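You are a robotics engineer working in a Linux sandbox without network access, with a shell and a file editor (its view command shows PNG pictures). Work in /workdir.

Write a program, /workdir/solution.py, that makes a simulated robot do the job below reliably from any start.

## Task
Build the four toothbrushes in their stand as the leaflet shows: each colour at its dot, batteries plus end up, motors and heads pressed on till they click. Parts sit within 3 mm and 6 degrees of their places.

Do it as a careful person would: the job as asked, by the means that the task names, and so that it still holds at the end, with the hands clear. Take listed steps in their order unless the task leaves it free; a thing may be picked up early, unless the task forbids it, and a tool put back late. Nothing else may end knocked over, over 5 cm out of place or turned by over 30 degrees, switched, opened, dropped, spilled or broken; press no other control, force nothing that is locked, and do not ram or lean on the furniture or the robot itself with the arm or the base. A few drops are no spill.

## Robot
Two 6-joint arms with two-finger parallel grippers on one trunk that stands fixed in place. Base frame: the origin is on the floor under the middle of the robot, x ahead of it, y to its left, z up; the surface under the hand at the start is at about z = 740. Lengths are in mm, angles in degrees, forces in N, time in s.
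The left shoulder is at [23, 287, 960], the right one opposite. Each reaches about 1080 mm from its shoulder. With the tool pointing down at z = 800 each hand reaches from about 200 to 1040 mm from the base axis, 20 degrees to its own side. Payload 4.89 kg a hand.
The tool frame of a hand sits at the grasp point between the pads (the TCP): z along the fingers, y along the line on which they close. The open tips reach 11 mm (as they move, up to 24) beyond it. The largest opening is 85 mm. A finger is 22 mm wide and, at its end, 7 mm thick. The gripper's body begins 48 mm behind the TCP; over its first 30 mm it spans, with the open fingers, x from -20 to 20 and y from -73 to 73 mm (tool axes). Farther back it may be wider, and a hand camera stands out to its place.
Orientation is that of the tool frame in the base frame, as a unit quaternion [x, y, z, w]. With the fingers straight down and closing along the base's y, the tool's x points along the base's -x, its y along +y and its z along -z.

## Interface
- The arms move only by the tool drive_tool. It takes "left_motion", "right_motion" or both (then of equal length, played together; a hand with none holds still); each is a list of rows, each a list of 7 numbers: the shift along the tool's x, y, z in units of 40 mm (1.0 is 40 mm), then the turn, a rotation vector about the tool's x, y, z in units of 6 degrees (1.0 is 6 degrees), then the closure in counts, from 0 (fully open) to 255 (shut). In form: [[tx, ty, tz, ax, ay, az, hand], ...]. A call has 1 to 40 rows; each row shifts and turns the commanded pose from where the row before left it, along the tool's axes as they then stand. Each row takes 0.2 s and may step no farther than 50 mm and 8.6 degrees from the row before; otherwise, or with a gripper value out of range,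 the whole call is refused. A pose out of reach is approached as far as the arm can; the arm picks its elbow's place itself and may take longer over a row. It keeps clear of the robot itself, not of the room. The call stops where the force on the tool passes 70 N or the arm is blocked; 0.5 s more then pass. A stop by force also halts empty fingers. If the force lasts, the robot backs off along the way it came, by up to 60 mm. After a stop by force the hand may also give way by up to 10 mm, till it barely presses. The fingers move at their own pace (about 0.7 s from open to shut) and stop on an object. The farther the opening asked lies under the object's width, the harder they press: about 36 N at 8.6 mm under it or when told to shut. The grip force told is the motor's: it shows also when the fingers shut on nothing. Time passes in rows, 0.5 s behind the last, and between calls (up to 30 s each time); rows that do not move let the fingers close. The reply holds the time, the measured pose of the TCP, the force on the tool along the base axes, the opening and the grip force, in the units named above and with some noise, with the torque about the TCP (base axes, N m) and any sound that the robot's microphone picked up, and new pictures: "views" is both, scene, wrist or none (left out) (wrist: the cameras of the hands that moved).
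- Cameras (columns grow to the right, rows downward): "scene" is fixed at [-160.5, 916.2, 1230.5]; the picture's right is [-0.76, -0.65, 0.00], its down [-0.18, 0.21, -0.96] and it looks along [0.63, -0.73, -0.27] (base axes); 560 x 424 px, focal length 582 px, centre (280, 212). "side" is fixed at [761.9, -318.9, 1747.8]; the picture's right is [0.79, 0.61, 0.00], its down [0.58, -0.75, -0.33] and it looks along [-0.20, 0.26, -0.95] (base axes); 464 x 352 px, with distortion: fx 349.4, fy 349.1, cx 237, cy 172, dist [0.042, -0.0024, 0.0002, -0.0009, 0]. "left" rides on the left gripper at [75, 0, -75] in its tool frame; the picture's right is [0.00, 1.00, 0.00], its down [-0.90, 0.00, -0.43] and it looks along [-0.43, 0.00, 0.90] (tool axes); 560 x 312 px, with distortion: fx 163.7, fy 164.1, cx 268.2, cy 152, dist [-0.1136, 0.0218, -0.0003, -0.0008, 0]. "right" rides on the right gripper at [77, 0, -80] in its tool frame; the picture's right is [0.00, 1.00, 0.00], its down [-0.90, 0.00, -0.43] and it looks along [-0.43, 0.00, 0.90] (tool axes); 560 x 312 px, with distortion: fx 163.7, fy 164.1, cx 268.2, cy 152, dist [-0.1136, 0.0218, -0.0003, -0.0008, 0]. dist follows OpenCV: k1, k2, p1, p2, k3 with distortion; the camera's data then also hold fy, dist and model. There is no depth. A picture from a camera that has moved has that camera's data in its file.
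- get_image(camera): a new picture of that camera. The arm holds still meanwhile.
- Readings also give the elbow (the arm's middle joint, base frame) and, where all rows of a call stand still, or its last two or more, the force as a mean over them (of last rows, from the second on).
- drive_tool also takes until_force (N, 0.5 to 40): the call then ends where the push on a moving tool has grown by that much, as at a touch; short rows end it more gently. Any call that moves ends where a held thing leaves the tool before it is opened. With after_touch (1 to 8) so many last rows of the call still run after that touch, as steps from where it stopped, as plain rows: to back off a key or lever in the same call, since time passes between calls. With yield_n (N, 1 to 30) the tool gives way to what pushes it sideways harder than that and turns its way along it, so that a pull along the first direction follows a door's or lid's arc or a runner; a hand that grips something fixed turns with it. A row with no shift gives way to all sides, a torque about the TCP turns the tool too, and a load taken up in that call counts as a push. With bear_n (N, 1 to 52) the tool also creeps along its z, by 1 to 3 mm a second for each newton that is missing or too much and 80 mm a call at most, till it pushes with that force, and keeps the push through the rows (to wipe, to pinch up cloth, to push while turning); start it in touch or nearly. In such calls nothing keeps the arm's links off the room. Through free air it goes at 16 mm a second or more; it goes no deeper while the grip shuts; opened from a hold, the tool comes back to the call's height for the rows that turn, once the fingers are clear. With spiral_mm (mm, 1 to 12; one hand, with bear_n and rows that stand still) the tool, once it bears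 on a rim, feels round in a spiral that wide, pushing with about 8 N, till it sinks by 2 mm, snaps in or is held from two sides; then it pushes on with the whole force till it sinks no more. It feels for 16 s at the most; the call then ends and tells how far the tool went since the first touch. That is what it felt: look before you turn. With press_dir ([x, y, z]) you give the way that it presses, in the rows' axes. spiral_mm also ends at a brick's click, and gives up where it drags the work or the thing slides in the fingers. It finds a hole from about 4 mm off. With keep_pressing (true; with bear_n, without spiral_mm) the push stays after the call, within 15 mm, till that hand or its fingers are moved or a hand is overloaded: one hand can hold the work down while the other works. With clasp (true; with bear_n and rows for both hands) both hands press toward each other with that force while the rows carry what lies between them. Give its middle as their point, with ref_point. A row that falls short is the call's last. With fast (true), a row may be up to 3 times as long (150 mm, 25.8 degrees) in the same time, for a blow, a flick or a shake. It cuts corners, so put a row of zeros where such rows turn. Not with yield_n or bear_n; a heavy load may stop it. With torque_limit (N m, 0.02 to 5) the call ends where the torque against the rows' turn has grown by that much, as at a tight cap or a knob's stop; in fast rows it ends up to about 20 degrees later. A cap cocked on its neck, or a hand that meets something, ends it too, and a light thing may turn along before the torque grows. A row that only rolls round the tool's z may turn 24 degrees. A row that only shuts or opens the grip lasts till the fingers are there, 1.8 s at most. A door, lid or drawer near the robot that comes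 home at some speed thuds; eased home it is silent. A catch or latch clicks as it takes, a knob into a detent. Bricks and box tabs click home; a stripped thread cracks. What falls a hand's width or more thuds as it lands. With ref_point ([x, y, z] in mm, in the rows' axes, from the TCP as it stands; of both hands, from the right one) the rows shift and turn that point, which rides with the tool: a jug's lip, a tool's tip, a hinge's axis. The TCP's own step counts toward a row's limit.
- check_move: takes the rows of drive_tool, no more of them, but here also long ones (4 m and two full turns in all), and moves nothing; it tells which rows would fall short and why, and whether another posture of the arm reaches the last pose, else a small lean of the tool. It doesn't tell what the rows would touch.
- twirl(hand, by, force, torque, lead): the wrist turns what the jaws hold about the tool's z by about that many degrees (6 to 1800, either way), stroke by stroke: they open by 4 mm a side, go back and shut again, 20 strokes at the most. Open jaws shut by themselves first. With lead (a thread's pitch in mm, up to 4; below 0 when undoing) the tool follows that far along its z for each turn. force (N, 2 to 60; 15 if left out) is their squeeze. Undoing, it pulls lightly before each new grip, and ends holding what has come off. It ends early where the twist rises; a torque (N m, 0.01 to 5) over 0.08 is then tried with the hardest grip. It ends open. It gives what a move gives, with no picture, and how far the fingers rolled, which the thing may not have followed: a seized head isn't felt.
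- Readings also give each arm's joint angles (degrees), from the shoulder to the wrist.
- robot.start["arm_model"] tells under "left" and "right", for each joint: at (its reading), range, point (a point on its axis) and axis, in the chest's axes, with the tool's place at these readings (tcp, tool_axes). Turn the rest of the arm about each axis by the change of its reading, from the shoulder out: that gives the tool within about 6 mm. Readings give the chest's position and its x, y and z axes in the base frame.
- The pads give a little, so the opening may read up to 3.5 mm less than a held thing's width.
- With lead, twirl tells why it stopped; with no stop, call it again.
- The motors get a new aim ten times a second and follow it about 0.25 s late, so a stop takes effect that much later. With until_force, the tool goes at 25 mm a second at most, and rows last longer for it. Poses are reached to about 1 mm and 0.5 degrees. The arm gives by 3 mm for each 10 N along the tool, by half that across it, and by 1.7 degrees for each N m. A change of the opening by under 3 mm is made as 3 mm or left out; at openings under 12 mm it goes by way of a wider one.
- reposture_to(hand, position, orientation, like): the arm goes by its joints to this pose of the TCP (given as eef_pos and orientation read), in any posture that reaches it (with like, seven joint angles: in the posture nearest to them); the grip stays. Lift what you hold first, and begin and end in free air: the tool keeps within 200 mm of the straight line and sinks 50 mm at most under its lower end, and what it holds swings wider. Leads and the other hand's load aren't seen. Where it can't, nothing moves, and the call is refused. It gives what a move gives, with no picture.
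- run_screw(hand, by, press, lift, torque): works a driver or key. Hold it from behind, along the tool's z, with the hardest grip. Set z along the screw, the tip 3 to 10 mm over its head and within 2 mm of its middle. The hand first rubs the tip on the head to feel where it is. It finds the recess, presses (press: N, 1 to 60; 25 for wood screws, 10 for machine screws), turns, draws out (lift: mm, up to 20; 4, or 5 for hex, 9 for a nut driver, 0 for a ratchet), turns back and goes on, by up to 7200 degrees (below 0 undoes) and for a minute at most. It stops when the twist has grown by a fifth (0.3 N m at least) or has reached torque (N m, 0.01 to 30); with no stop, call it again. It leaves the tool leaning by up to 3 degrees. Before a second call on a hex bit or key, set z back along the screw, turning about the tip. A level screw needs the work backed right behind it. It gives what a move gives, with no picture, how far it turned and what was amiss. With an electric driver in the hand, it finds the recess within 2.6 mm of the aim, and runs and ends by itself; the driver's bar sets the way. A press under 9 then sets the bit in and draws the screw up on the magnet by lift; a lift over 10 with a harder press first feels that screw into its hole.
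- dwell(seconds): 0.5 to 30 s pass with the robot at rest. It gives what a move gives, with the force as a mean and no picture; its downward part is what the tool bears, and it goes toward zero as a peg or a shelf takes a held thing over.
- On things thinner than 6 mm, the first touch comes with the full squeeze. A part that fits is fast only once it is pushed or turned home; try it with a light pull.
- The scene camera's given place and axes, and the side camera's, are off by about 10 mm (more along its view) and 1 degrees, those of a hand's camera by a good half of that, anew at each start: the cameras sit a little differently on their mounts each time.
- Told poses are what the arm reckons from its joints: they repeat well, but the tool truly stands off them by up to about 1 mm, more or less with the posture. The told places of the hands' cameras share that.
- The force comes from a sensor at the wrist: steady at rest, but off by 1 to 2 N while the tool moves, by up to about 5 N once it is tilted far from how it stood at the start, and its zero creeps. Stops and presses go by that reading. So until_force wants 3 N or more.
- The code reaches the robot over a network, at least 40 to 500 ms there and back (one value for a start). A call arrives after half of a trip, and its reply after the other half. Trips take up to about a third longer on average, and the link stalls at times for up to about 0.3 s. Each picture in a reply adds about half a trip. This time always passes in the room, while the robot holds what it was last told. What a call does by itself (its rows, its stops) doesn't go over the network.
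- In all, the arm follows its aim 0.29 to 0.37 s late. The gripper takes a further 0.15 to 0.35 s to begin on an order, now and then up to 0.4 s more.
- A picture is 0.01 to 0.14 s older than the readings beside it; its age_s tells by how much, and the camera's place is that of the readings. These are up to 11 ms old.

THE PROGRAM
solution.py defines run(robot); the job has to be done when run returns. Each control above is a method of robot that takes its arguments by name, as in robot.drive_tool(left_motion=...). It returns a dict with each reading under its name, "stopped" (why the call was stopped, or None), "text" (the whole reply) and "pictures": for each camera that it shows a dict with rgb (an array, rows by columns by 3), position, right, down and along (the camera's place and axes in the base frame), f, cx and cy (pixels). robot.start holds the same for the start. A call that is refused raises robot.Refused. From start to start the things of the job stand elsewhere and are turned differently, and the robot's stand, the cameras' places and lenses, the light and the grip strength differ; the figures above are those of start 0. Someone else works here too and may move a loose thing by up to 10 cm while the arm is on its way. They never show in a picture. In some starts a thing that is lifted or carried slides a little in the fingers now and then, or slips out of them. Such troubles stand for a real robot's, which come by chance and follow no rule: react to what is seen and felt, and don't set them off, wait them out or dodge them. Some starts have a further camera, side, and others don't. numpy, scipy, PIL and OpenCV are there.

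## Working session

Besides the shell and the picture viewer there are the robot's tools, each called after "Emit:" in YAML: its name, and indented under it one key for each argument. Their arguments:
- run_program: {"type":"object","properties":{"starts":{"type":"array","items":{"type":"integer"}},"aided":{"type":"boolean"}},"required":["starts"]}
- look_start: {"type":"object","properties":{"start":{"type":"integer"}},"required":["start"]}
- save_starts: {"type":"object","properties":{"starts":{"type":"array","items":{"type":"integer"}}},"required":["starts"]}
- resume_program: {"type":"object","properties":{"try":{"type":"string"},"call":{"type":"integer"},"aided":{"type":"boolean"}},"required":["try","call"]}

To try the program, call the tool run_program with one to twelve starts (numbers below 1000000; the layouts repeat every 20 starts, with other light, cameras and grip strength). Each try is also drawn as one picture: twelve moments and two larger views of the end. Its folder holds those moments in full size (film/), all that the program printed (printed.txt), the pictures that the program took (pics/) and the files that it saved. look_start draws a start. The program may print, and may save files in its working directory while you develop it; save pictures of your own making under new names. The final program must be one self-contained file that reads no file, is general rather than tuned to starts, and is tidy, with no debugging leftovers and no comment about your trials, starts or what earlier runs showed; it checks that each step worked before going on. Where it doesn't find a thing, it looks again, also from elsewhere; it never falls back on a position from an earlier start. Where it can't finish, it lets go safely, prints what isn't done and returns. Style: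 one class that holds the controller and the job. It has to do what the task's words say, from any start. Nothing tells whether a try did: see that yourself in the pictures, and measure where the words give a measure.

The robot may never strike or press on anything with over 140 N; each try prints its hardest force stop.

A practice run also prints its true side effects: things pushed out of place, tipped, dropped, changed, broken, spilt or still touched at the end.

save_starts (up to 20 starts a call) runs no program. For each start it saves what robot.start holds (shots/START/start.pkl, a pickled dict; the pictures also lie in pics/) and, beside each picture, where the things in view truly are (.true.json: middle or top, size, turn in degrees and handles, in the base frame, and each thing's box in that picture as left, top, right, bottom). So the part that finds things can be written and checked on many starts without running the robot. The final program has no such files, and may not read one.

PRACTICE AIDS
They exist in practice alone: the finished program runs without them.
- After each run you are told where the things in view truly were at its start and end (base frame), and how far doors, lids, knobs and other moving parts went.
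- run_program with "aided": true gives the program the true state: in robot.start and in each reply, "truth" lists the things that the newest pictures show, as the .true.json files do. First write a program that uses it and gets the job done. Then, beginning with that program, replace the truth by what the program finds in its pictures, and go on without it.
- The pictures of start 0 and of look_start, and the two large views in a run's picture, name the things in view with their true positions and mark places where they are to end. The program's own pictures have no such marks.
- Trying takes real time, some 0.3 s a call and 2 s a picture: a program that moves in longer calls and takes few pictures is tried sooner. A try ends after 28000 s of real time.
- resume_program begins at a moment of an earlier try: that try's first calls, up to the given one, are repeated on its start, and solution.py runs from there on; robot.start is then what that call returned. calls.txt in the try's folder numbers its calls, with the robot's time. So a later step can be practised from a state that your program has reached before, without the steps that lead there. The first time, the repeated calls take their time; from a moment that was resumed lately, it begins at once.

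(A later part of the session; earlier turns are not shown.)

Emit:
run_program:
  starts: [100,101,102,103]
  aided: true

```text
start 100: the program ran to its end; ended at 124 s after 128 calls; force stops 0; side effects: none; picture: runs/009_start100/film.png
truly, at the start (base frame, mm): toothbrush barrel middle [793.0, 332.0, 777.0], turned -97.0 degrees; toothbrush battery middle [597.0, 168.0, 777.0], turned 175.0 degrees; toothbrush barrel middle [744.0, 321.0, 789.0], turned -111.0 degrees; toothbrush battery middle [495.0, -2.0, 777.0], turned -163.0 degrees; toothbrush barrel middle [753.0, 249.0, 789.0], turned 158.0 degrees; toothbrush battery middle [664.0, 373.0, 765.0], turned 137.0 degrees; toothbrush barrel middle [811.0, 65.0, 752.0], turned 89.0 degrees; toothbrush battery middle [491.0, 66.0, 777.0], turned 94.0 degrees; red banded motor middle [744.0, -224.0, 766.0], turned -5.0 degrees; brush head middle [559.0, -305.0, 790.0], turned -90.0 degrees; yellow banded motor middle [651.0, -392.0, 752.0], turned 90.0 degrees; brush head middle [559.0, -155.0, 790.0], turned -90.0 degrees; green banded motor middle [755.0, -160.0, 764.0], turned 113.0 degrees; brush head middle [559.0, -255.0, 790.0], turned -90.0 degrees; blue banded motor middle [629.0, -241.0, 764.0], turned -8.0 degrees; brush head middle [559.0, -205.0, 790.0], turned -90.0 degrees
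truly, at the end (base frame, mm): toothbrush barrel middle [793.0, 332.0, 777.0], turned -97.0 degrees; toothbrush battery middle [597.0, 168.0, 777.0], turned 175.0 degrees; toothbrush barrel middle [744.0, 321.0, 789.0], turned -111.0 degrees; toothbrush battery middle [495.0, -2.0, 777.0], turned -163.0 degrees; toothbrush barrel middle [753.0, 249.0, 789.0], turned 158.0 degrees; toothbrush battery middle [664.0, 373.0, 765.0], turned 137.0 degrees; toothbrush barrel middle [811.0, 65.0, 752.0], turned 89.0 degrees; toothbrush battery middle [491.0, 66.0, 777.0], turned 94.0 degrees; red banded motor middle [744.0, -224.0, 766.0], turned -5.0 degrees; brush head middle [559.0, -305.0, 790.0], turned -90.0 degrees; yellow banded motor middle [651.0, -392.0, 752.0], turned 90.0 degrees; brush head middle [559.0, -155.0, 790.0], turned -90.0 degrees; green banded motor middle [755.0, -160.0, 764.0], turned 113.0 degrees; brush head middle [559.0, -255.0, 790.0], turned -90.0 degrees; blue banded motor middle [629.0, -241.0, 764.0], turned -8.0 degrees; brush head middle [559.0, -205.0, 790.0], turned -90.0 degrees
real 144.21112537384033

start 101: the program ran to its end; ended at 148 s after 128 calls; force stops 0; side effects: none; picture: runs/009_start101/film.png
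truly, at the start (base frame, mm): toothbrush barrel middle [836.0, 135.0, 777.0], turned 167.0 degrees; toothbrush battery middle [574.0, 305.0, 777.0], turned 121.0 degrees; toothbrush barrel middle [866.0, 328.0, 752.0], turned 88.0 degrees; toothbrush battery middle [533.0, 179.0, 777.0], turned 91.0 degrees; toothbrush barrel middle [783.0, 216.0, 789.0], turned 164.0 degrees; toothbrush battery middle [478.0, 90.0, 747.0], turned -88.0 degrees; toothbrush barrel middle [677.0, 338.0, 789.0], turned 82.0 degrees; toothbrush battery middle [538.0, 367.0, 777.0], turned -161.0 degrees; red banded motor middle [695.0, -117.0, 764.0], turned -6.0 degrees; brush head middle [609.0, -205.0, 790.0], turned -90.0 degrees; yellow banded motor middle [743.0, -248.0, 760.0], turned -146.0 degrees; brush head middle [609.0, -55.0, 790.0], turned -90.0 degrees; green banded motor middle [653.0, -46.0, 764.0], turned 117.0 degrees; brush head middle [609.0, -155.0, 790.0], turned -90.0 degrees; blue banded motor middle [843.0, -151.0, 753.0], turned 75.0 degrees; brush head middle [609.0, -105.0, 790.0], turned -90.0 degrees
truly, at the end (base frame, mm): toothbrush barrel middle [836.0, 135.0, 777.0], turned 167.0 degrees; toothbrush battery middle [574.0, 305.0, 777.0], turned 121.0 degrees; toothbrush barrel middle [866.0, 328.0, 752.0], turned 88.0 degrees; toothbrush battery middle [533.0, 179.0, 777.0], turned 91.0 degrees; toothbrush barrel middle [783.0, 216.0, 789.0], turned 164.0 degrees; toothbrush battery middle [478.0, 90.0, 747.0], turned -88.0 degrees; toothbrush barrel middle [677.0, 338.0, 789.0], turned 82.0 degrees; toothbrush battery middle [538.0, 367.0, 777.0], turned -161.0 degrees; red banded motor middle [695.0, -117.0, 764.0], turned -6.0 degrees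; brush head middle [609.0, -205.0, 790.0], turned -90.0 degrees; yellow banded motor middle [743.0, -248.0, 760.0], turned -146.0 degrees; brush head middle [609.0, -55.0, 790.0], turned -90.0 degrees; green banded motor middle [653.0, -46.0, 764.0], turned 117.0 degrees; brush head middle [609.0, -155.0, 790.0], turned -90.0 degrees; blue banded motor middle [843.0, -151.0, 753.0], turned 75.0 degrees; brush head middle [609.0, -105.0, 790.0], turned -90.0 degrees
short t 82.7 pos [738.6, 108.9, 878.0] err [-10.4  -0.6  -0.1] [ 0.1 -6.6  0.1] F [-0.1, -0.5, -0.2] w 85.0 0.0 
short t 90.2 pos [710.2, 145.8, 877.2] err [-7.1 -3.5  0.2] [ 4.3  3.8 17.5] F [-1.0, -0.3, 1.1] w 85.0 0.1 
short t 103.5 pos [853.0, 19.7, 901.6] err [ -1.3 -49.8  -0.4] [ 0.1 -0.1  0.1] F [-0.2, -0.6, -0.3] w 85.0 0.1 
real 168.7008512020111

start 102: the program ran to its end; ended at 173 s after 128 calls; force stops 0; side effects: none; picture: runs/009_start102/film.png
truly, at the start (base frame, mm): toothbrush barrel middle [747.0, 245.0, 789.0], turned -178.0 degrees; toothbrush battery middle [443.0, 6.0, 747.0], turned -89.0 degrees; toothbrush barrel middle [796.0, 176.0, 777.0], turned -52.0 degrees; toothbrush battery middle [501.0, 241.0, 777.0], turned -122.0 degrees; toothbrush barrel middle [827.0, -103.0, 752.0], turned 88.0 degrees; toothbrush battery middle [608.0, 186.0, 777.0], turned -105.0 degrees; toothbrush barrel middle [737.0, 50.0, 789.0], turned -109.0 degrees; toothbrush battery middle [500.0, -85.0, 777.0], turned -124.0 degrees; red banded motor middle [731.0, -272.0, 766.0], turned -14.0 degrees; brush head middle [559.0, -355.0, 790.0], turned -90.0 degrees; yellow banded motor middle [734.0, -444.0, 752.0], turned 100.0 degrees; brush head middle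 [559.0, -205.0, 790.0], turned -90.0 degrees; green banded motor middle [605.0, -228.0, 764.0], turned 87.0 degrees; brush head middle [559.0, -305.0, 790.0], turned -90.0 degrees; blue banded motor middle [644.0, -330.0, 764.0], turned 90.0 degrees; brush head middle [559.0, -255.0, 790.0], turned -90.0 degrees
truly, at the end (base frame, mm): toothbrush barrel middle [747.0, 245.0, 789.0], turned -178.0 degrees; toothbrush battery middle [443.0, 6.0, 747.0], turned -89.0 degrees; toothbrush barrel middle [796.0, 176.0, 777.0], turned -52.0 degrees; toothbrush battery middle [501.0, 241.0, 777.0], turned -122.0 degrees; toothbrush barrel middle [827.0, -103.0, 752.0], turned 88.0 degrees; toothbrush battery middle [608.0, 186.0, 777.0], turned -105.0 degrees; toothbrush barrel middle [737.0, 50.0, 789.0], turned -109.0 degrees; toothbrush battery middle [500.0, -85.0, 777.0], turned -124.0 degrees; red banded motor middle [731.0, -272.0, 766.0], turned -14.0 degrees; brush head middle [559.0, -355.0, 790.0], turned -90.0 degrees; yellow banded motor middle [734.0, -444.0, 752.0], turned 100.0 degrees; brush head middle [559.0, -205.0, 790.0], turned -90.0 degrees; green banded motor middle [605.0, -228.0, 764.0], turned 87.0 degrees; brush head middle [559.0, -305.0, 790.0], turned -90.0 degrees; blue banded motor middle [644.0, -330.0, 764.0], turned 90.0 degrees; brush head middle [559.0, -255.0, 790.0], turned -90.0 degrees
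short t 46.2 pos [817.7, -88.8, 870.6] err [-9.3 14.2  0.6] [ 0.  -0.3 -2.4] F [0.2, 0.2, 0.3] w 85.2 0.1 
short t 48.1 pos [818.6, -91.0, 870.3] err [-8.4 12.   0.3] [-0.4 -0.2 50.9] F [0.0, -0.2, 0.3] w 85.2 0.1 
real 194.35971069335938

start 103: the program ran to its end; ended at 181 s after 128 calls; force stops 0; side effects: none; picture: runs/009_start103/film.png
truly, at the start (base frame, mm): toothbrush barrel middle [858.0, 101.0, 755.0], turned 86.0 degrees; toothbrush battery middle [559.0, 434.0, 765.0], turned 68.0 degrees; toothbrush barrel middle [693.0, 218.0, 789.0], turned 129.0 degrees; toothbrush battery middle [703.0, 455.0, 765.0], turned 156.0 degrees; toothbrush barrel middle [843.0, -43.0, 777.0], turned -21.0 degrees; toothbrush battery middle [594.0, -61.0, 777.0], turned 29.0 degrees; toothbrush barrel middle [845.0, 35.0, 777.0], turned 46.0 degrees; toothbrush battery middle [489.0, -76.0, 747.0], turned 87.0 degrees; red banded motor middle [650.0, -171.0, 764.0], turned -178.0 degrees; brush head middle [609.0, -255.0, 790.0], turned -90.0 degrees; yellow banded motor middle [809.0, -241.0, 764.0], turned 91.0 degrees; brush head middle [609.0, -105.0, 790.0], turned -90.0 degrees; green banded motor middle [649.0, -119.0, 764.0], turned -47.0 degrees; brush head middle [609.0, -205.0, 790.0], turned -90.0 degrees; blue banded motor middle [746.0, -205.0, 794.0], turned -90.0 degrees; brush head middle [609.0, -155.0, 790.0], turned -90.0 degrees
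truly, at the end (base frame, mm): toothbrush barrel middle [858.0, 101.0, 755.0], turned 86.0 degrees; toothbrush battery middle [559.0, 434.0, 765.0], turned 68.0 degrees; toothbrush barrel middle [693.0, 218.0, 789.0], turned 129.0 degrees; toothbrush battery middle [703.0, 455.0, 765.0], turned 156.0 degrees; toothbrush barrel middle [843.0, -43.0, 777.0], turned -21.0 degrees; toothbrush battery middle [594.0, -61.0, 777.0], turned 29.0 degrees; toothbrush barrel middle [845.0, 35.0, 777.0], turned 46.0 degrees; toothbrush battery middle [489.0, -76.0, 747.0], turned 87.0 degrees; red banded motor middle [650.0, -171.0, 764.0], turned -178.0 degrees; brush head middle [609.0, -255.0, 790.0], turned -90.0 degrees; yellow banded motor middle [809.0, -241.0, 764.0], turned 91.0 degrees; brush head middle [609.0, -105.0, 790.0], turned -90.0 degrees; green banded motor middle [649.0, -119.0, 764.0], turned -47.0 degrees; brush head middle [609.0, -205.0, 790.0], turned -90.0 degrees; blue banded motor middle [746.0, -205.0, 794.0], turned -90.0 degrees; brush head middle [609.0, -155.0, 790.0], turned -90.0 degrees
short t 112.7 pos [687.2, 28.6, 878.3] err [-2.7 -1.  -0.8] [ 0.1 -0.9  0.2] F [0.2, 0.4, -0.1] w 85.3 0.1 
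real 200.10644960403442
```

```bash
df -h /workdir | tail -1; du -sh /workdir/runs/*
```

```text
/dev/vda        252G  1.7G   80G   3% /
17M	/workdir/runs/002_start0
25M	/workdir/runs/003_start0
15M	/workdir/runs/004_start0
13M	/workdir/runs/005_start0
16M	/workdir/runs/006_start0
10M	/workdir/runs/007_start0
6.6M	/workdir/runs/008_start0
51M	/workdir/runs/009_start100
52M	/workdir/runs/009_start101
54M	/workdir/runs/009_start102
52M	/workdir/runs/009_start103
```

Emit:
run_program:
  starts: [104,105,106,107,108,109,110,111]
  aided: true

```text
start 104: the program ran to its end; ended at 127 s after 128 calls; force stops 0; side effects: none; picture: runs/010_start104/film.png
truly, at the start (base frame, mm): toothbrush barrel middle [749.0, -97.0, 789.0], turned -176.0 degrees; toothbrush battery middle [787.0, 363.0, 765.0], turned 62.0 degrees; toothbrush barrel middle [637.0, 225.0, 789.0], turned -177.0 degrees; toothbrush battery middle [480.0, -30.0, 777.0], turned -89.0 degrees; toothbrush barrel middle [732.0, 234.0, 789.0], turned 32.0 degrees; toothbrush battery middle [539.0, -108.0, 777.0], turned -63.0 degrees; toothbrush barrel middle [744.0, 174.0, 789.0], turned -2.0 degrees; toothbrush battery middle [499.0, 20.0, 777.0], turned 149.0 degrees; red banded motor middle [736.0, -206.0, 764.0], turned 1.0 degrees; brush head middle [559.0, -305.0, 790.0], turned -90.0 degrees; yellow banded motor middle [631.0, -427.0, 752.0], turned -139.0 degrees; brush head middle [559.0, -155.0, 790.0], turned -90.0 degrees; green banded motor middle [658.0, -164.0, 764.0], turned -179.0 degrees; brush head middle [559.0, -255.0, 790.0], turned -90.0 degrees; blue banded motor middle [787.0, -234.0, 757.0], turned 20.0 degrees; brush head middle [559.0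, -205.0, 790.0], turned -90.0 degrees
truly, at the end (base frame, mm): toothbrush barrel middle [749.0, -97.0, 789.0], turned -176.0 degrees; toothbrush battery middle [787.0, 363.0, 765.0], turned 62.0 degrees; toothbrush barrel middle [637.0, 225.0, 789.0], turned -177.0 degrees; toothbrush battery middle [480.0, -30.0, 777.0], turned -89.0 degrees; toothbrush barrel middle [732.0, 234.0, 789.0], turned 32.0 degrees; toothbrush battery middle [539.0, -108.0, 777.0], turned -63.0 degrees; toothbrush barrel middle [744.0, 174.0, 789.0], turned -2.0 degrees; toothbrush battery middle [499.0, 20.0, 777.0], turned 149.0 degrees; red banded motor middle [736.0, -206.0, 764.0], turned 1.0 degrees; brush head middle [559.0, -305.0, 790.0], turned -90.0 degrees; yellow banded motor middle [631.0, -427.0, 752.0], turned -139.0 degrees; brush head middle [559.0, -155.0, 790.0], turned -90.0 degrees; green banded motor middle [658.0, -164.0, 764.0], turned -179.0 degrees; brush head middle [559.0, -255.0, 790.0], turned -90.0 degrees; blue banded motor middle [787.0, -234.0, 757.0], turned 20.0 degrees; brush head middle [559.0, -205.0, 790.0], turned -90.0 degrees
real 162.68736362457275

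start 105: the program ran to its end; ended at 135 s after 128 calls; force stops 0; side effects: none; picture: runs/010_start105/film.png
truly, at the start (base frame, mm): toothbrush barrel middle [638.0, 283.0, 789.0], turned 143.0 degrees; toothbrush battery middle [494.0, 435.0, 777.0], turned 69.0 degrees; toothbrush barrel middle [816.0, 399.0, 752.0], turned 83.0 degrees; toothbrush battery middle [487.0, 163.0, 777.0], turned -113.0 degrees; toothbrush barrel middle [785.0, 45.0, 778.0], turned 68.0 degrees; toothbrush battery middle [496.0, 243.0, 777.0], turned -29.0 degrees; toothbrush barrel middle [824.0, 185.0, 752.0], turned 92.0 degrees; toothbrush battery middle [480.0, -24.0, 777.0], turned -51.0 degrees; red banded motor middle [783.0, -64.0, 759.0], turned 66.0 degrees; brush head middle [559.0, -205.0, 790.0], turned -90.0 degrees; yellow banded motor middle [799.0, -203.0, 753.0], turned 118.0 degrees; brush head middle [559.0, -55.0, 790.0], turned -90.0 degrees; green banded motor middle [696.0, -55.0, 794.0], turned -90.0 degrees; brush head middle [559.0, -155.0, 790.0], turned -90.0 degrees; blue banded motor middle [696.0, -155.0, 794.0], turned -90.0 degrees; brush head middle [559.0, -105.0, 790.0], turned -90.0 degrees
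truly, at the end (base frame, mm): toothbrush barrel middle [638.0, 283.0, 789.0], turned 143.0 degrees; toothbrush battery middle [494.0, 435.0, 777.0], turned 69.0 degrees; toothbrush barrel middle [816.0, 399.0, 752.0], turned 83.0 degrees; toothbrush battery middle [487.0, 163.0, 777.0], turned -113.0 degrees; toothbrush barrel middle [785.0, 45.0, 778.0], turned 68.0 degrees; toothbrush battery middle [496.0, 243.0, 777.0], turned -29.0 degrees; toothbrush barrel middle [824.0, 185.0, 752.0], turned 92.0 degrees; toothbrush battery middle [480.0, -24.0, 777.0], turned -51.0 degrees; red banded motor middle [783.0, -64.0, 759.0], turned 66.0 degrees; brush head middle [559.0, -205.0, 790.0], turned -90.0 degrees; yellow banded motor middle [799.0, -203.0, 753.0], turned 118.0 degrees; brush head middle [559.0, -55.0, 790.0], turned -90.0 degrees; green banded motor middle [696.0, -55.0, 794.0], turned -90.0 degrees; brush head middle [559.0, -155.0, 790.0], turned -90.0 degrees; blue banded motor middle [696.0, -155.0, 794.0], turned -90.0 degrees; brush head middle [559.0, -105.0, 790.0], turned -90.0 degrees
real 173.47923350334167

start 106: the program ran to its end; ended at 128 s after 128 calls; force stops 0; side effects: none; picture: runs/010_start106/film.png
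truly, at the start (base frame, mm): toothbrush barrel middle [704.0, 3.0, 789.0], turned 162.0 degrees; toothbrush battery middle [480.0, 321.0, 765.0], turned 167.0 degrees; toothbrush barrel middle [734.0, 213.0, 777.0], turned 115.0 degrees; toothbrush battery middle [485.0, 82.0, 777.0], turned 127.0 degrees; toothbrush barrel middle [698.0, 152.0, 789.0], turned 167.0 degrees; toothbrush battery middle [457.0, -159.0, 777.0], turned 148.0 degrees; toothbrush barrel middle [704.0, 53.0, 789.0], turned 25.0 degrees; toothbrush battery middle [479.0, 356.0, 765.0], turned 167.0 degrees; red banded motor middle [707.0, -239.0, 764.0], turned 113.0 degrees; brush head middle [509.0, -355.0, 790.0], turned -90.0 degrees; yellow banded motor middle [739.0, -361.0, 753.0], turned -13.0 degrees; brush head middle [509.0, -205.0, 790.0], turned -90.0 degrees; green banded motor middle [646.0, -205.0, 794.0], turned -90.0 degrees; brush head middle [509.0, -305.0, 790.0], turned -90.0 degrees; blue banded motor middle [714.0, -322.0, 764.0], turned 159.0 degrees; brush head middle [509.0, -255.0, 790.0], turned -90.0 degrees
truly, at the end (base frame, mm): toothbrush barrel middle [704.0, 3.0, 789.0], turned 162.0 degrees; toothbrush battery middle [480.0, 321.0, 765.0], turned 167.0 degrees; toothbrush barrel middle [734.0, 213.0, 777.0], turned 115.0 degrees; toothbrush battery middle [485.0, 82.0, 777.0], turned 127.0 degrees; toothbrush barrel middle [698.0, 152.0, 789.0], turned 167.0 degrees; toothbrush battery middle [457.0, -159.0, 777.0], turned 148.0 degrees; toothbrush barrel middle [704.0, 53.0, 789.0], turned 25.0 degrees; toothbrush battery middle [479.0, 356.0, 765.0], turned 167.0 degrees; red banded motor middle [707.0, -239.0, 764.0], turned 113.0 degrees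; brush head middle [509.0, -355.0, 790.0], turned -90.0 degrees; yellow banded motor middle [739.0, -361.0, 753.0], turned -13.0 degrees; brush head middle [509.0, -205.0, 790.0], turned -90.0 degrees; green banded motor middle [646.0, -205.0, 794.0], turned -90.0 degrees; brush head middle [509.0, -305.0, 790.0], turned -90.0 degrees; blue banded motor middle [714.0, -322.0, 764.0], turned 159.0 degrees; brush head middle [509.0, -255.0, 790.0], turned -90.0 degrees
real 162.6987648010254

start 107: the program ran to its end; ended at 155 s after 128 calls; force stops 0; side effects: none; picture: runs/010_start107/film.png
truly, at the start (base frame, mm): toothbrush barrel middle [707.0, 279.0, 789.0], turned -18.0 degrees; toothbrush battery middle [729.0, 408.0, 765.0], turned 93.0 degrees; toothbrush barrel middle [836.0, 227.0, 777.0], turned 26.0 degrees; toothbrush battery middle [522.0, 171.0, 777.0], turned 139.0 degrees; toothbrush barrel middle [798.0, 163.0, 789.0], turned -115.0 degrees; toothbrush battery middle [668.0, 216.0, 777.0], turned 93.0 degrees; toothbrush barrel middle [868.0, 288.0, 752.0], turned 92.0 degrees; toothbrush battery middle [608.0, -42.0, 777.0], turned -3.0 degrees; red banded motor middle [699.0, -207.0, 764.0], turned -38.0 degrees; brush head middle [609.0, -305.0, 790.0], turned -90.0 degrees; yellow banded motor middle [764.0, -389.0, 752.0], turned 178.0 degrees; brush head middle [609.0, -155.0, 790.0], turned -90.0 degrees; green banded motor middle [850.0, -159.0, 752.0], turned 6.0 degrees; brush head middle [609.0, -255.0, 790.0], turned -90.0 degrees; blue banded motor middle [672.0, -269.0, 764.0], turned -121.0 degrees; brush head middle [609.0, -205.0, 790.0], turned -90.0 degrees
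truly, at the end (base frame, mm): toothbrush barrel middle [707.0, 279.0, 789.0], turned -18.0 degrees; toothbrush battery middle [729.0, 408.0, 765.0], turned 93.0 degrees; toothbrush barrel middle [836.0, 227.0, 777.0], turned 26.0 degrees; toothbrush battery middle [522.0, 171.0, 777.0], turned 139.0 degrees; toothbrush barrel middle [798.0, 163.0, 789.0], turned -115.0 degrees; toothbrush battery middle [668.0, 216.0, 777.0], turned 93.0 degrees; toothbrush barrel middle [868.0, 288.0, 752.0], turned 92.0 degrees; toothbrush battery middle [608.0, -42.0, 777.0], turned -3.0 degrees; red banded motor middle [699.0, -207.0, 764.0], turned -38.0 degrees; brush head middle [609.0, -305.0, 790.0], turned -90.0 degrees; yellow banded motor middle [764.0, -389.0, 752.0], turned 178.0 degrees; brush head middle [609.0, -155.0, 790.0], turned -90.0 degrees; green banded motor middle [850.0, -159.0, 752.0], turned 6.0 degrees; brush head middle [609.0, -255.0, 790.0], turned -90.0 degrees; blue banded motor middle [672.0, -269.0, 764.0], turned -121.0 degrees; brush head middle [609.0, -205.0, 790.0], turned -90.0 degrees
real 190.65596342086792

start 108: the program ran to its end; ended at 144 s after 128 calls; force stops 0; side effects: none; picture: runs/010_start108/film.png
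truly, at the start (base frame, mm): toothbrush barrel middle [688.0, -64.0, 789.0], turned 78.0 degrees; toothbrush battery middle [392.0, 170.0, 747.0], turned 90.0 degrees; toothbrush barrel middle [586.0, 148.0, 789.0], turned -12.0 degrees; toothbrush battery middle [454.0, 131.0, 777.0], turned 173.0 degrees; toothbrush barrel middle [586.0, 216.0, 789.0], turned 40.0 degrees; toothbrush battery middle [608.0, 373.0, 765.0], turned -27.0 degrees; toothbrush barrel middle [765.0, 95.0, 752.0], turned 86.0 degrees; toothbrush battery middle [447.0, -73.0, 777.0], turned -11.0 degrees; red banded motor middle [553.0, -270.0, 764.0], turned 171.0 degrees; brush head middle [509.0, -355.0, 790.0], turned -90.0 degrees; yellow banded motor middle [632.0, -441.0, 752.0], turned -104.0 degrees; brush head middle [509.0, -205.0, 790.0], turned -90.0 degrees; green banded motor middle [694.0, -221.0, 764.0], turned 123.0 degrees; brush head middle [509.0, -305.0, 790.0], turned -90.0 degrees; blue banded motor middle [595.0, -332.0, 764.0], turned -121.0 degrees; brush head middle [509.0, -255.0, 790.0], turned -90.0 degrees
truly, at the end (base frame, mm): toothbrush barrel middle [688.0, -64.0, 789.0], turned 78.0 degrees; toothbrush battery middle [392.0, 170.0, 747.0], turned 90.0 degrees; toothbrush barrel middle [586.0, 148.0, 789.0], turned -12.0 degrees; toothbrush battery middle [454.0, 131.0, 777.0], turned 173.0 degrees; toothbrush barrel middle [586.0, 216.0, 789.0], turned 40.0 degrees; toothbrush battery middle [608.0, 373.0, 765.0], turned -27.0 degrees; toothbrush barrel middle [765.0, 95.0, 752.0], turned 86.0 degrees; toothbrush battery middle [447.0, -73.0, 777.0], turned -11.0 degrees; red banded motor middle [553.0, -270.0, 764.0], turned 171.0 degrees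; brush head middle [509.0, -355.0, 790.0], turned -90.0 degrees; yellow banded motor middle [632.0, -441.0, 752.0], turned -104.0 degrees; brush head middle [509.0, -205.0, 790.0], turned -90.0 degrees; green banded motor middle [694.0, -221.0, 764.0], turned 123.0 degrees; brush head middle [509.0, -305.0, 790.0], turned -90.0 degrees; blue banded motor middle [595.0, -332.0, 764.0], turned -121.0 degrees; brush head middle [509.0, -255.0, 790.0], turned -90.0 degrees
real 180.65750741958618

start 109: the program ran to its end; ended at 168 s after 128 calls; force stops 0; side effects: none; picture: runs/010_start109/film.png
truly, at the start (base frame, mm): toothbrush barrel middle [704.0, 159.0, 789.0], turned 7.0 degrees; toothbrush battery middle [624.0, 363.0, 765.0], turned 171.0 degrees; toothbrush barrel middle [693.0, 226.0, 789.0], turned -41.0 degrees; toothbrush battery middle [541.0, 214.0, 777.0], turned -54.0 degrees; toothbrush barrel middle [745.0, 154.0, 777.0], turned -104.0 degrees; toothbrush battery middle [554.0, 326.0, 765.0], turned -174.0 degrees; toothbrush barrel middle [734.0, -88.0, 777.0], turned -7.0 degrees; toothbrush battery middle [444.0, -64.0, 777.0], turned -73.0 degrees; red banded motor middle [742.0, -251.0, 753.0], turned 61.0 degrees; brush head middle [509.0, -355.0, 790.0], turned -90.0 degrees; yellow banded motor middle [697.0, -409.0, 753.0], turned -157.0 degrees; brush head middle [509.0, -205.0, 790.0], turned -90.0 degrees; green banded motor middle [646.0, -205.0, 794.0], turned -90.0 degrees; brush head middle [509.0, -305.0, 790.0], turned -90.0 degrees; blue banded motor middle [612.0, -298.0, 764.0], turned -16.0 degrees; brush head middle [509.0, -255.0, 790.0], turned -90.0 degrees
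truly, at the end (base frame, mm): toothbrush barrel middle [704.0, 159.0, 789.0], turned 7.0 degrees; toothbrush battery middle [624.0, 363.0, 765.0], turned 171.0 degrees; toothbrush barrel middle [693.0, 226.0, 789.0], turned -41.0 degrees; toothbrush battery middle [541.0, 214.0, 777.0], turned -54.0 degrees; toothbrush barrel middle [745.0, 154.0, 777.0], turned -104.0 degrees; toothbrush battery middle [554.0, 326.0, 765.0], turned -174.0 degrees; toothbrush barrel middle [734.0, -88.0, 777.0], turned -7.0 degrees; toothbrush battery middle [444.0, -64.0, 777.0], turned -73.0 degrees; red banded motor middle [742.0, -251.0, 753.0], turned 61.0 degrees; brush head middle [509.0, -355.0, 790.0], turned -90.0 degrees; yellow banded motor middle [697.0, -409.0, 753.0], turned -157.0 degrees; brush head middle [509.0, -205.0, 790.0], turned -90.0 degrees; green banded motor middle [646.0, -205.0, 794.0], turned -90.0 degrees; brush head middle [509.0, -305.0, 790.0], turned -90.0 degrees; blue banded motor middle [612.0, -298.0, 764.0], turned -16.0 degrees; brush head middle [509.0, -255.0, 790.0], turned -90.0 degrees
real 197.8749942779541

start 110: the program ran to its end; ended at 131 s after 128 calls; force stops 0; side effects: none; picture: runs/010_start110/film.png
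truly, at the start (base frame, mm): toothbrush barrel middle [789.0, 28.0, 777.0], turned 162.0 degrees; toothbrush battery middle [563.0, 80.0, 777.0], turned -133.0 degrees; toothbrush barrel middle [763.0, 121.0, 789.0], turned -23.0 degrees; toothbrush battery middle [590.0, 146.0, 777.0], turned 107.0 degrees; toothbrush barrel middle [752.0, 186.0, 789.0], turned 9.0 degrees; toothbrush battery middle [476.0, 63.0, 777.0], turned 52.0 degrees; toothbrush barrel middle [647.0, 132.0, 789.0], turned 150.0 degrees; toothbrush battery middle [574.0, -55.0, 777.0], turned 177.0 degrees; red banded motor middle [738.0, -238.0, 764.0], turned 56.0 degrees; brush head middle [559.0, -355.0, 790.0], turned -90.0 degrees; yellow banded motor middle [726.0, -408.0, 752.0], turned -180.0 degrees; brush head middle [559.0, -205.0, 790.0], turned -90.0 degrees; green banded motor middle [696.0, -205.0, 794.0], turned -90.0 degrees; brush head middle [559.0, -305.0, 790.0], turned -90.0 degrees; blue banded motor middle [667.0, -274.0, 764.0], turned 83.0 degrees; brush head middle [559.0, -255.0, 790.0], turned -90.0 degrees
truly, at the end (base frame, mm): toothbrush barrel middle [789.0, 28.0, 777.0], turned 162.0 degrees; toothbrush battery middle [563.0, 80.0, 777.0], turned -133.0 degrees; toothbrush barrel middle [763.0, 121.0, 789.0], turned -23.0 degrees; toothbrush battery middle [590.0, 146.0, 777.0], turned 107.0 degrees; toothbrush barrel middle [752.0, 186.0, 789.0], turned 9.0 degrees; toothbrush battery middle [476.0, 63.0, 777.0], turned 52.0 degrees; toothbrush barrel middle [647.0, 132.0, 789.0], turned 150.0 degrees; toothbrush battery middle [574.0, -55.0, 777.0], turned 177.0 degrees; red banded motor middle [738.0, -238.0, 764.0], turned 56.0 degrees;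 brush head middle [559.0, -355.0, 790.0], turned -90.0 degrees; yellow banded motor middle [726.0, -408.0, 752.0], turned -180.0 degrees; brush head middle [559.0, -205.0, 790.0], turned -90.0 degrees; green banded motor middle [696.0, -205.0, 794.0], turned -90.0 degrees; brush head middle [559.0, -305.0, 790.0], turned -90.0 degrees; blue banded motor middle [667.0, -274.0, 764.0], turned 83.0 degrees; brush head middle [559.0, -255.0, 790.0], turned -90.0 degrees
real 165.15889358520508

start 111: the program ran to its end; ended at 137 s after 128 calls; force stops 0; side effects: none; picture: runs/010_start111/film.png
truly, at the start (base frame, mm): toothbrush barrel middle [802.0, 160.0, 789.0], turned 18.0 degrees; toothbrush battery middle [609.0, -3.0, 777.0], turned -47.0 degrees; toothbrush barrel middle [689.0, 201.0, 789.0], turned 155.0 degrees; toothbrush battery middle [529.0, 358.0, 777.0], turned 125.0 degrees; toothbrush barrel middle [806.0, -93.0, 789.0], turned 4.0 degrees; toothbrush battery middle [696.0, 384.0, 765.0], turned 122.0 degrees; toothbrush barrel middle [809.0, 342.0, 789.0], turned 25.0 degrees; toothbrush battery middle [599.0, 102.0, 777.0], turned 7.0 degrees; red banded motor middle [805.0, -183.0, 764.0], turned 116.0 degrees; brush head middle [609.0, -305.0, 790.0], turned -90.0 degrees; yellow banded motor middle [778.0, -285.0, 764.0], turned 11.0 degrees; brush head middle [609.0, -155.0, 790.0], turned -90.0 degrees; green banded motor middle [804.0, -144.0, 764.0], turned 114.0 degrees; brush head middle [609.0, -255.0, 790.0], turned -90.0 degrees; blue banded motor middle [921.0, -217.0, 752.0], turned 2.0 degrees; brush head middle [609.0, -205.0, 790.0], turned -90.0 degrees
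truly, at the end (base frame, mm): toothbrush barrel middle [802.0, 160.0, 789.0], turned 18.0 degrees; toothbrush battery middle [609.0, -3.0, 777.0], turned -47.0 degrees; toothbrush barrel middle [689.0, 201.0, 789.0], turned 155.0 degrees; toothbrush battery middle [529.0, 358.0, 777.0], turned 125.0 degrees; toothbrush barrel middle [806.0, -93.0, 789.0], turned 4.0 degrees; toothbrush battery middle [696.0, 384.0, 765.0], turned 122.0 degrees; toothbrush barrel middle [809.0, 342.0, 789.0], turned 25.0 degrees; toothbrush battery middle [599.0, 102.0, 777.0], turned 7.0 degrees; red banded motor middle [805.0, -183.0, 764.0], turned 116.0 degrees; brush head middle [609.0, -305.0, 790.0], turned -90.0 degrees; yellow banded motor middle [778.0, -285.0, 764.0], turned 11.0 degrees; brush head middle [609.0, -155.0, 790.0], turned -90.0 degrees; green banded motor middle [804.0, -144.0, 764.0], turned 114.0 degrees; brush head middle [609.0, -255.0, 790.0], turned -90.0 degrees; blue banded motor middle [921.0, -217.0, 752.0], turned 2.0 degrees; brush head middle [609.0, -205.0, 790.0], turned -90.0 degrees
real 169.95206141471863
```

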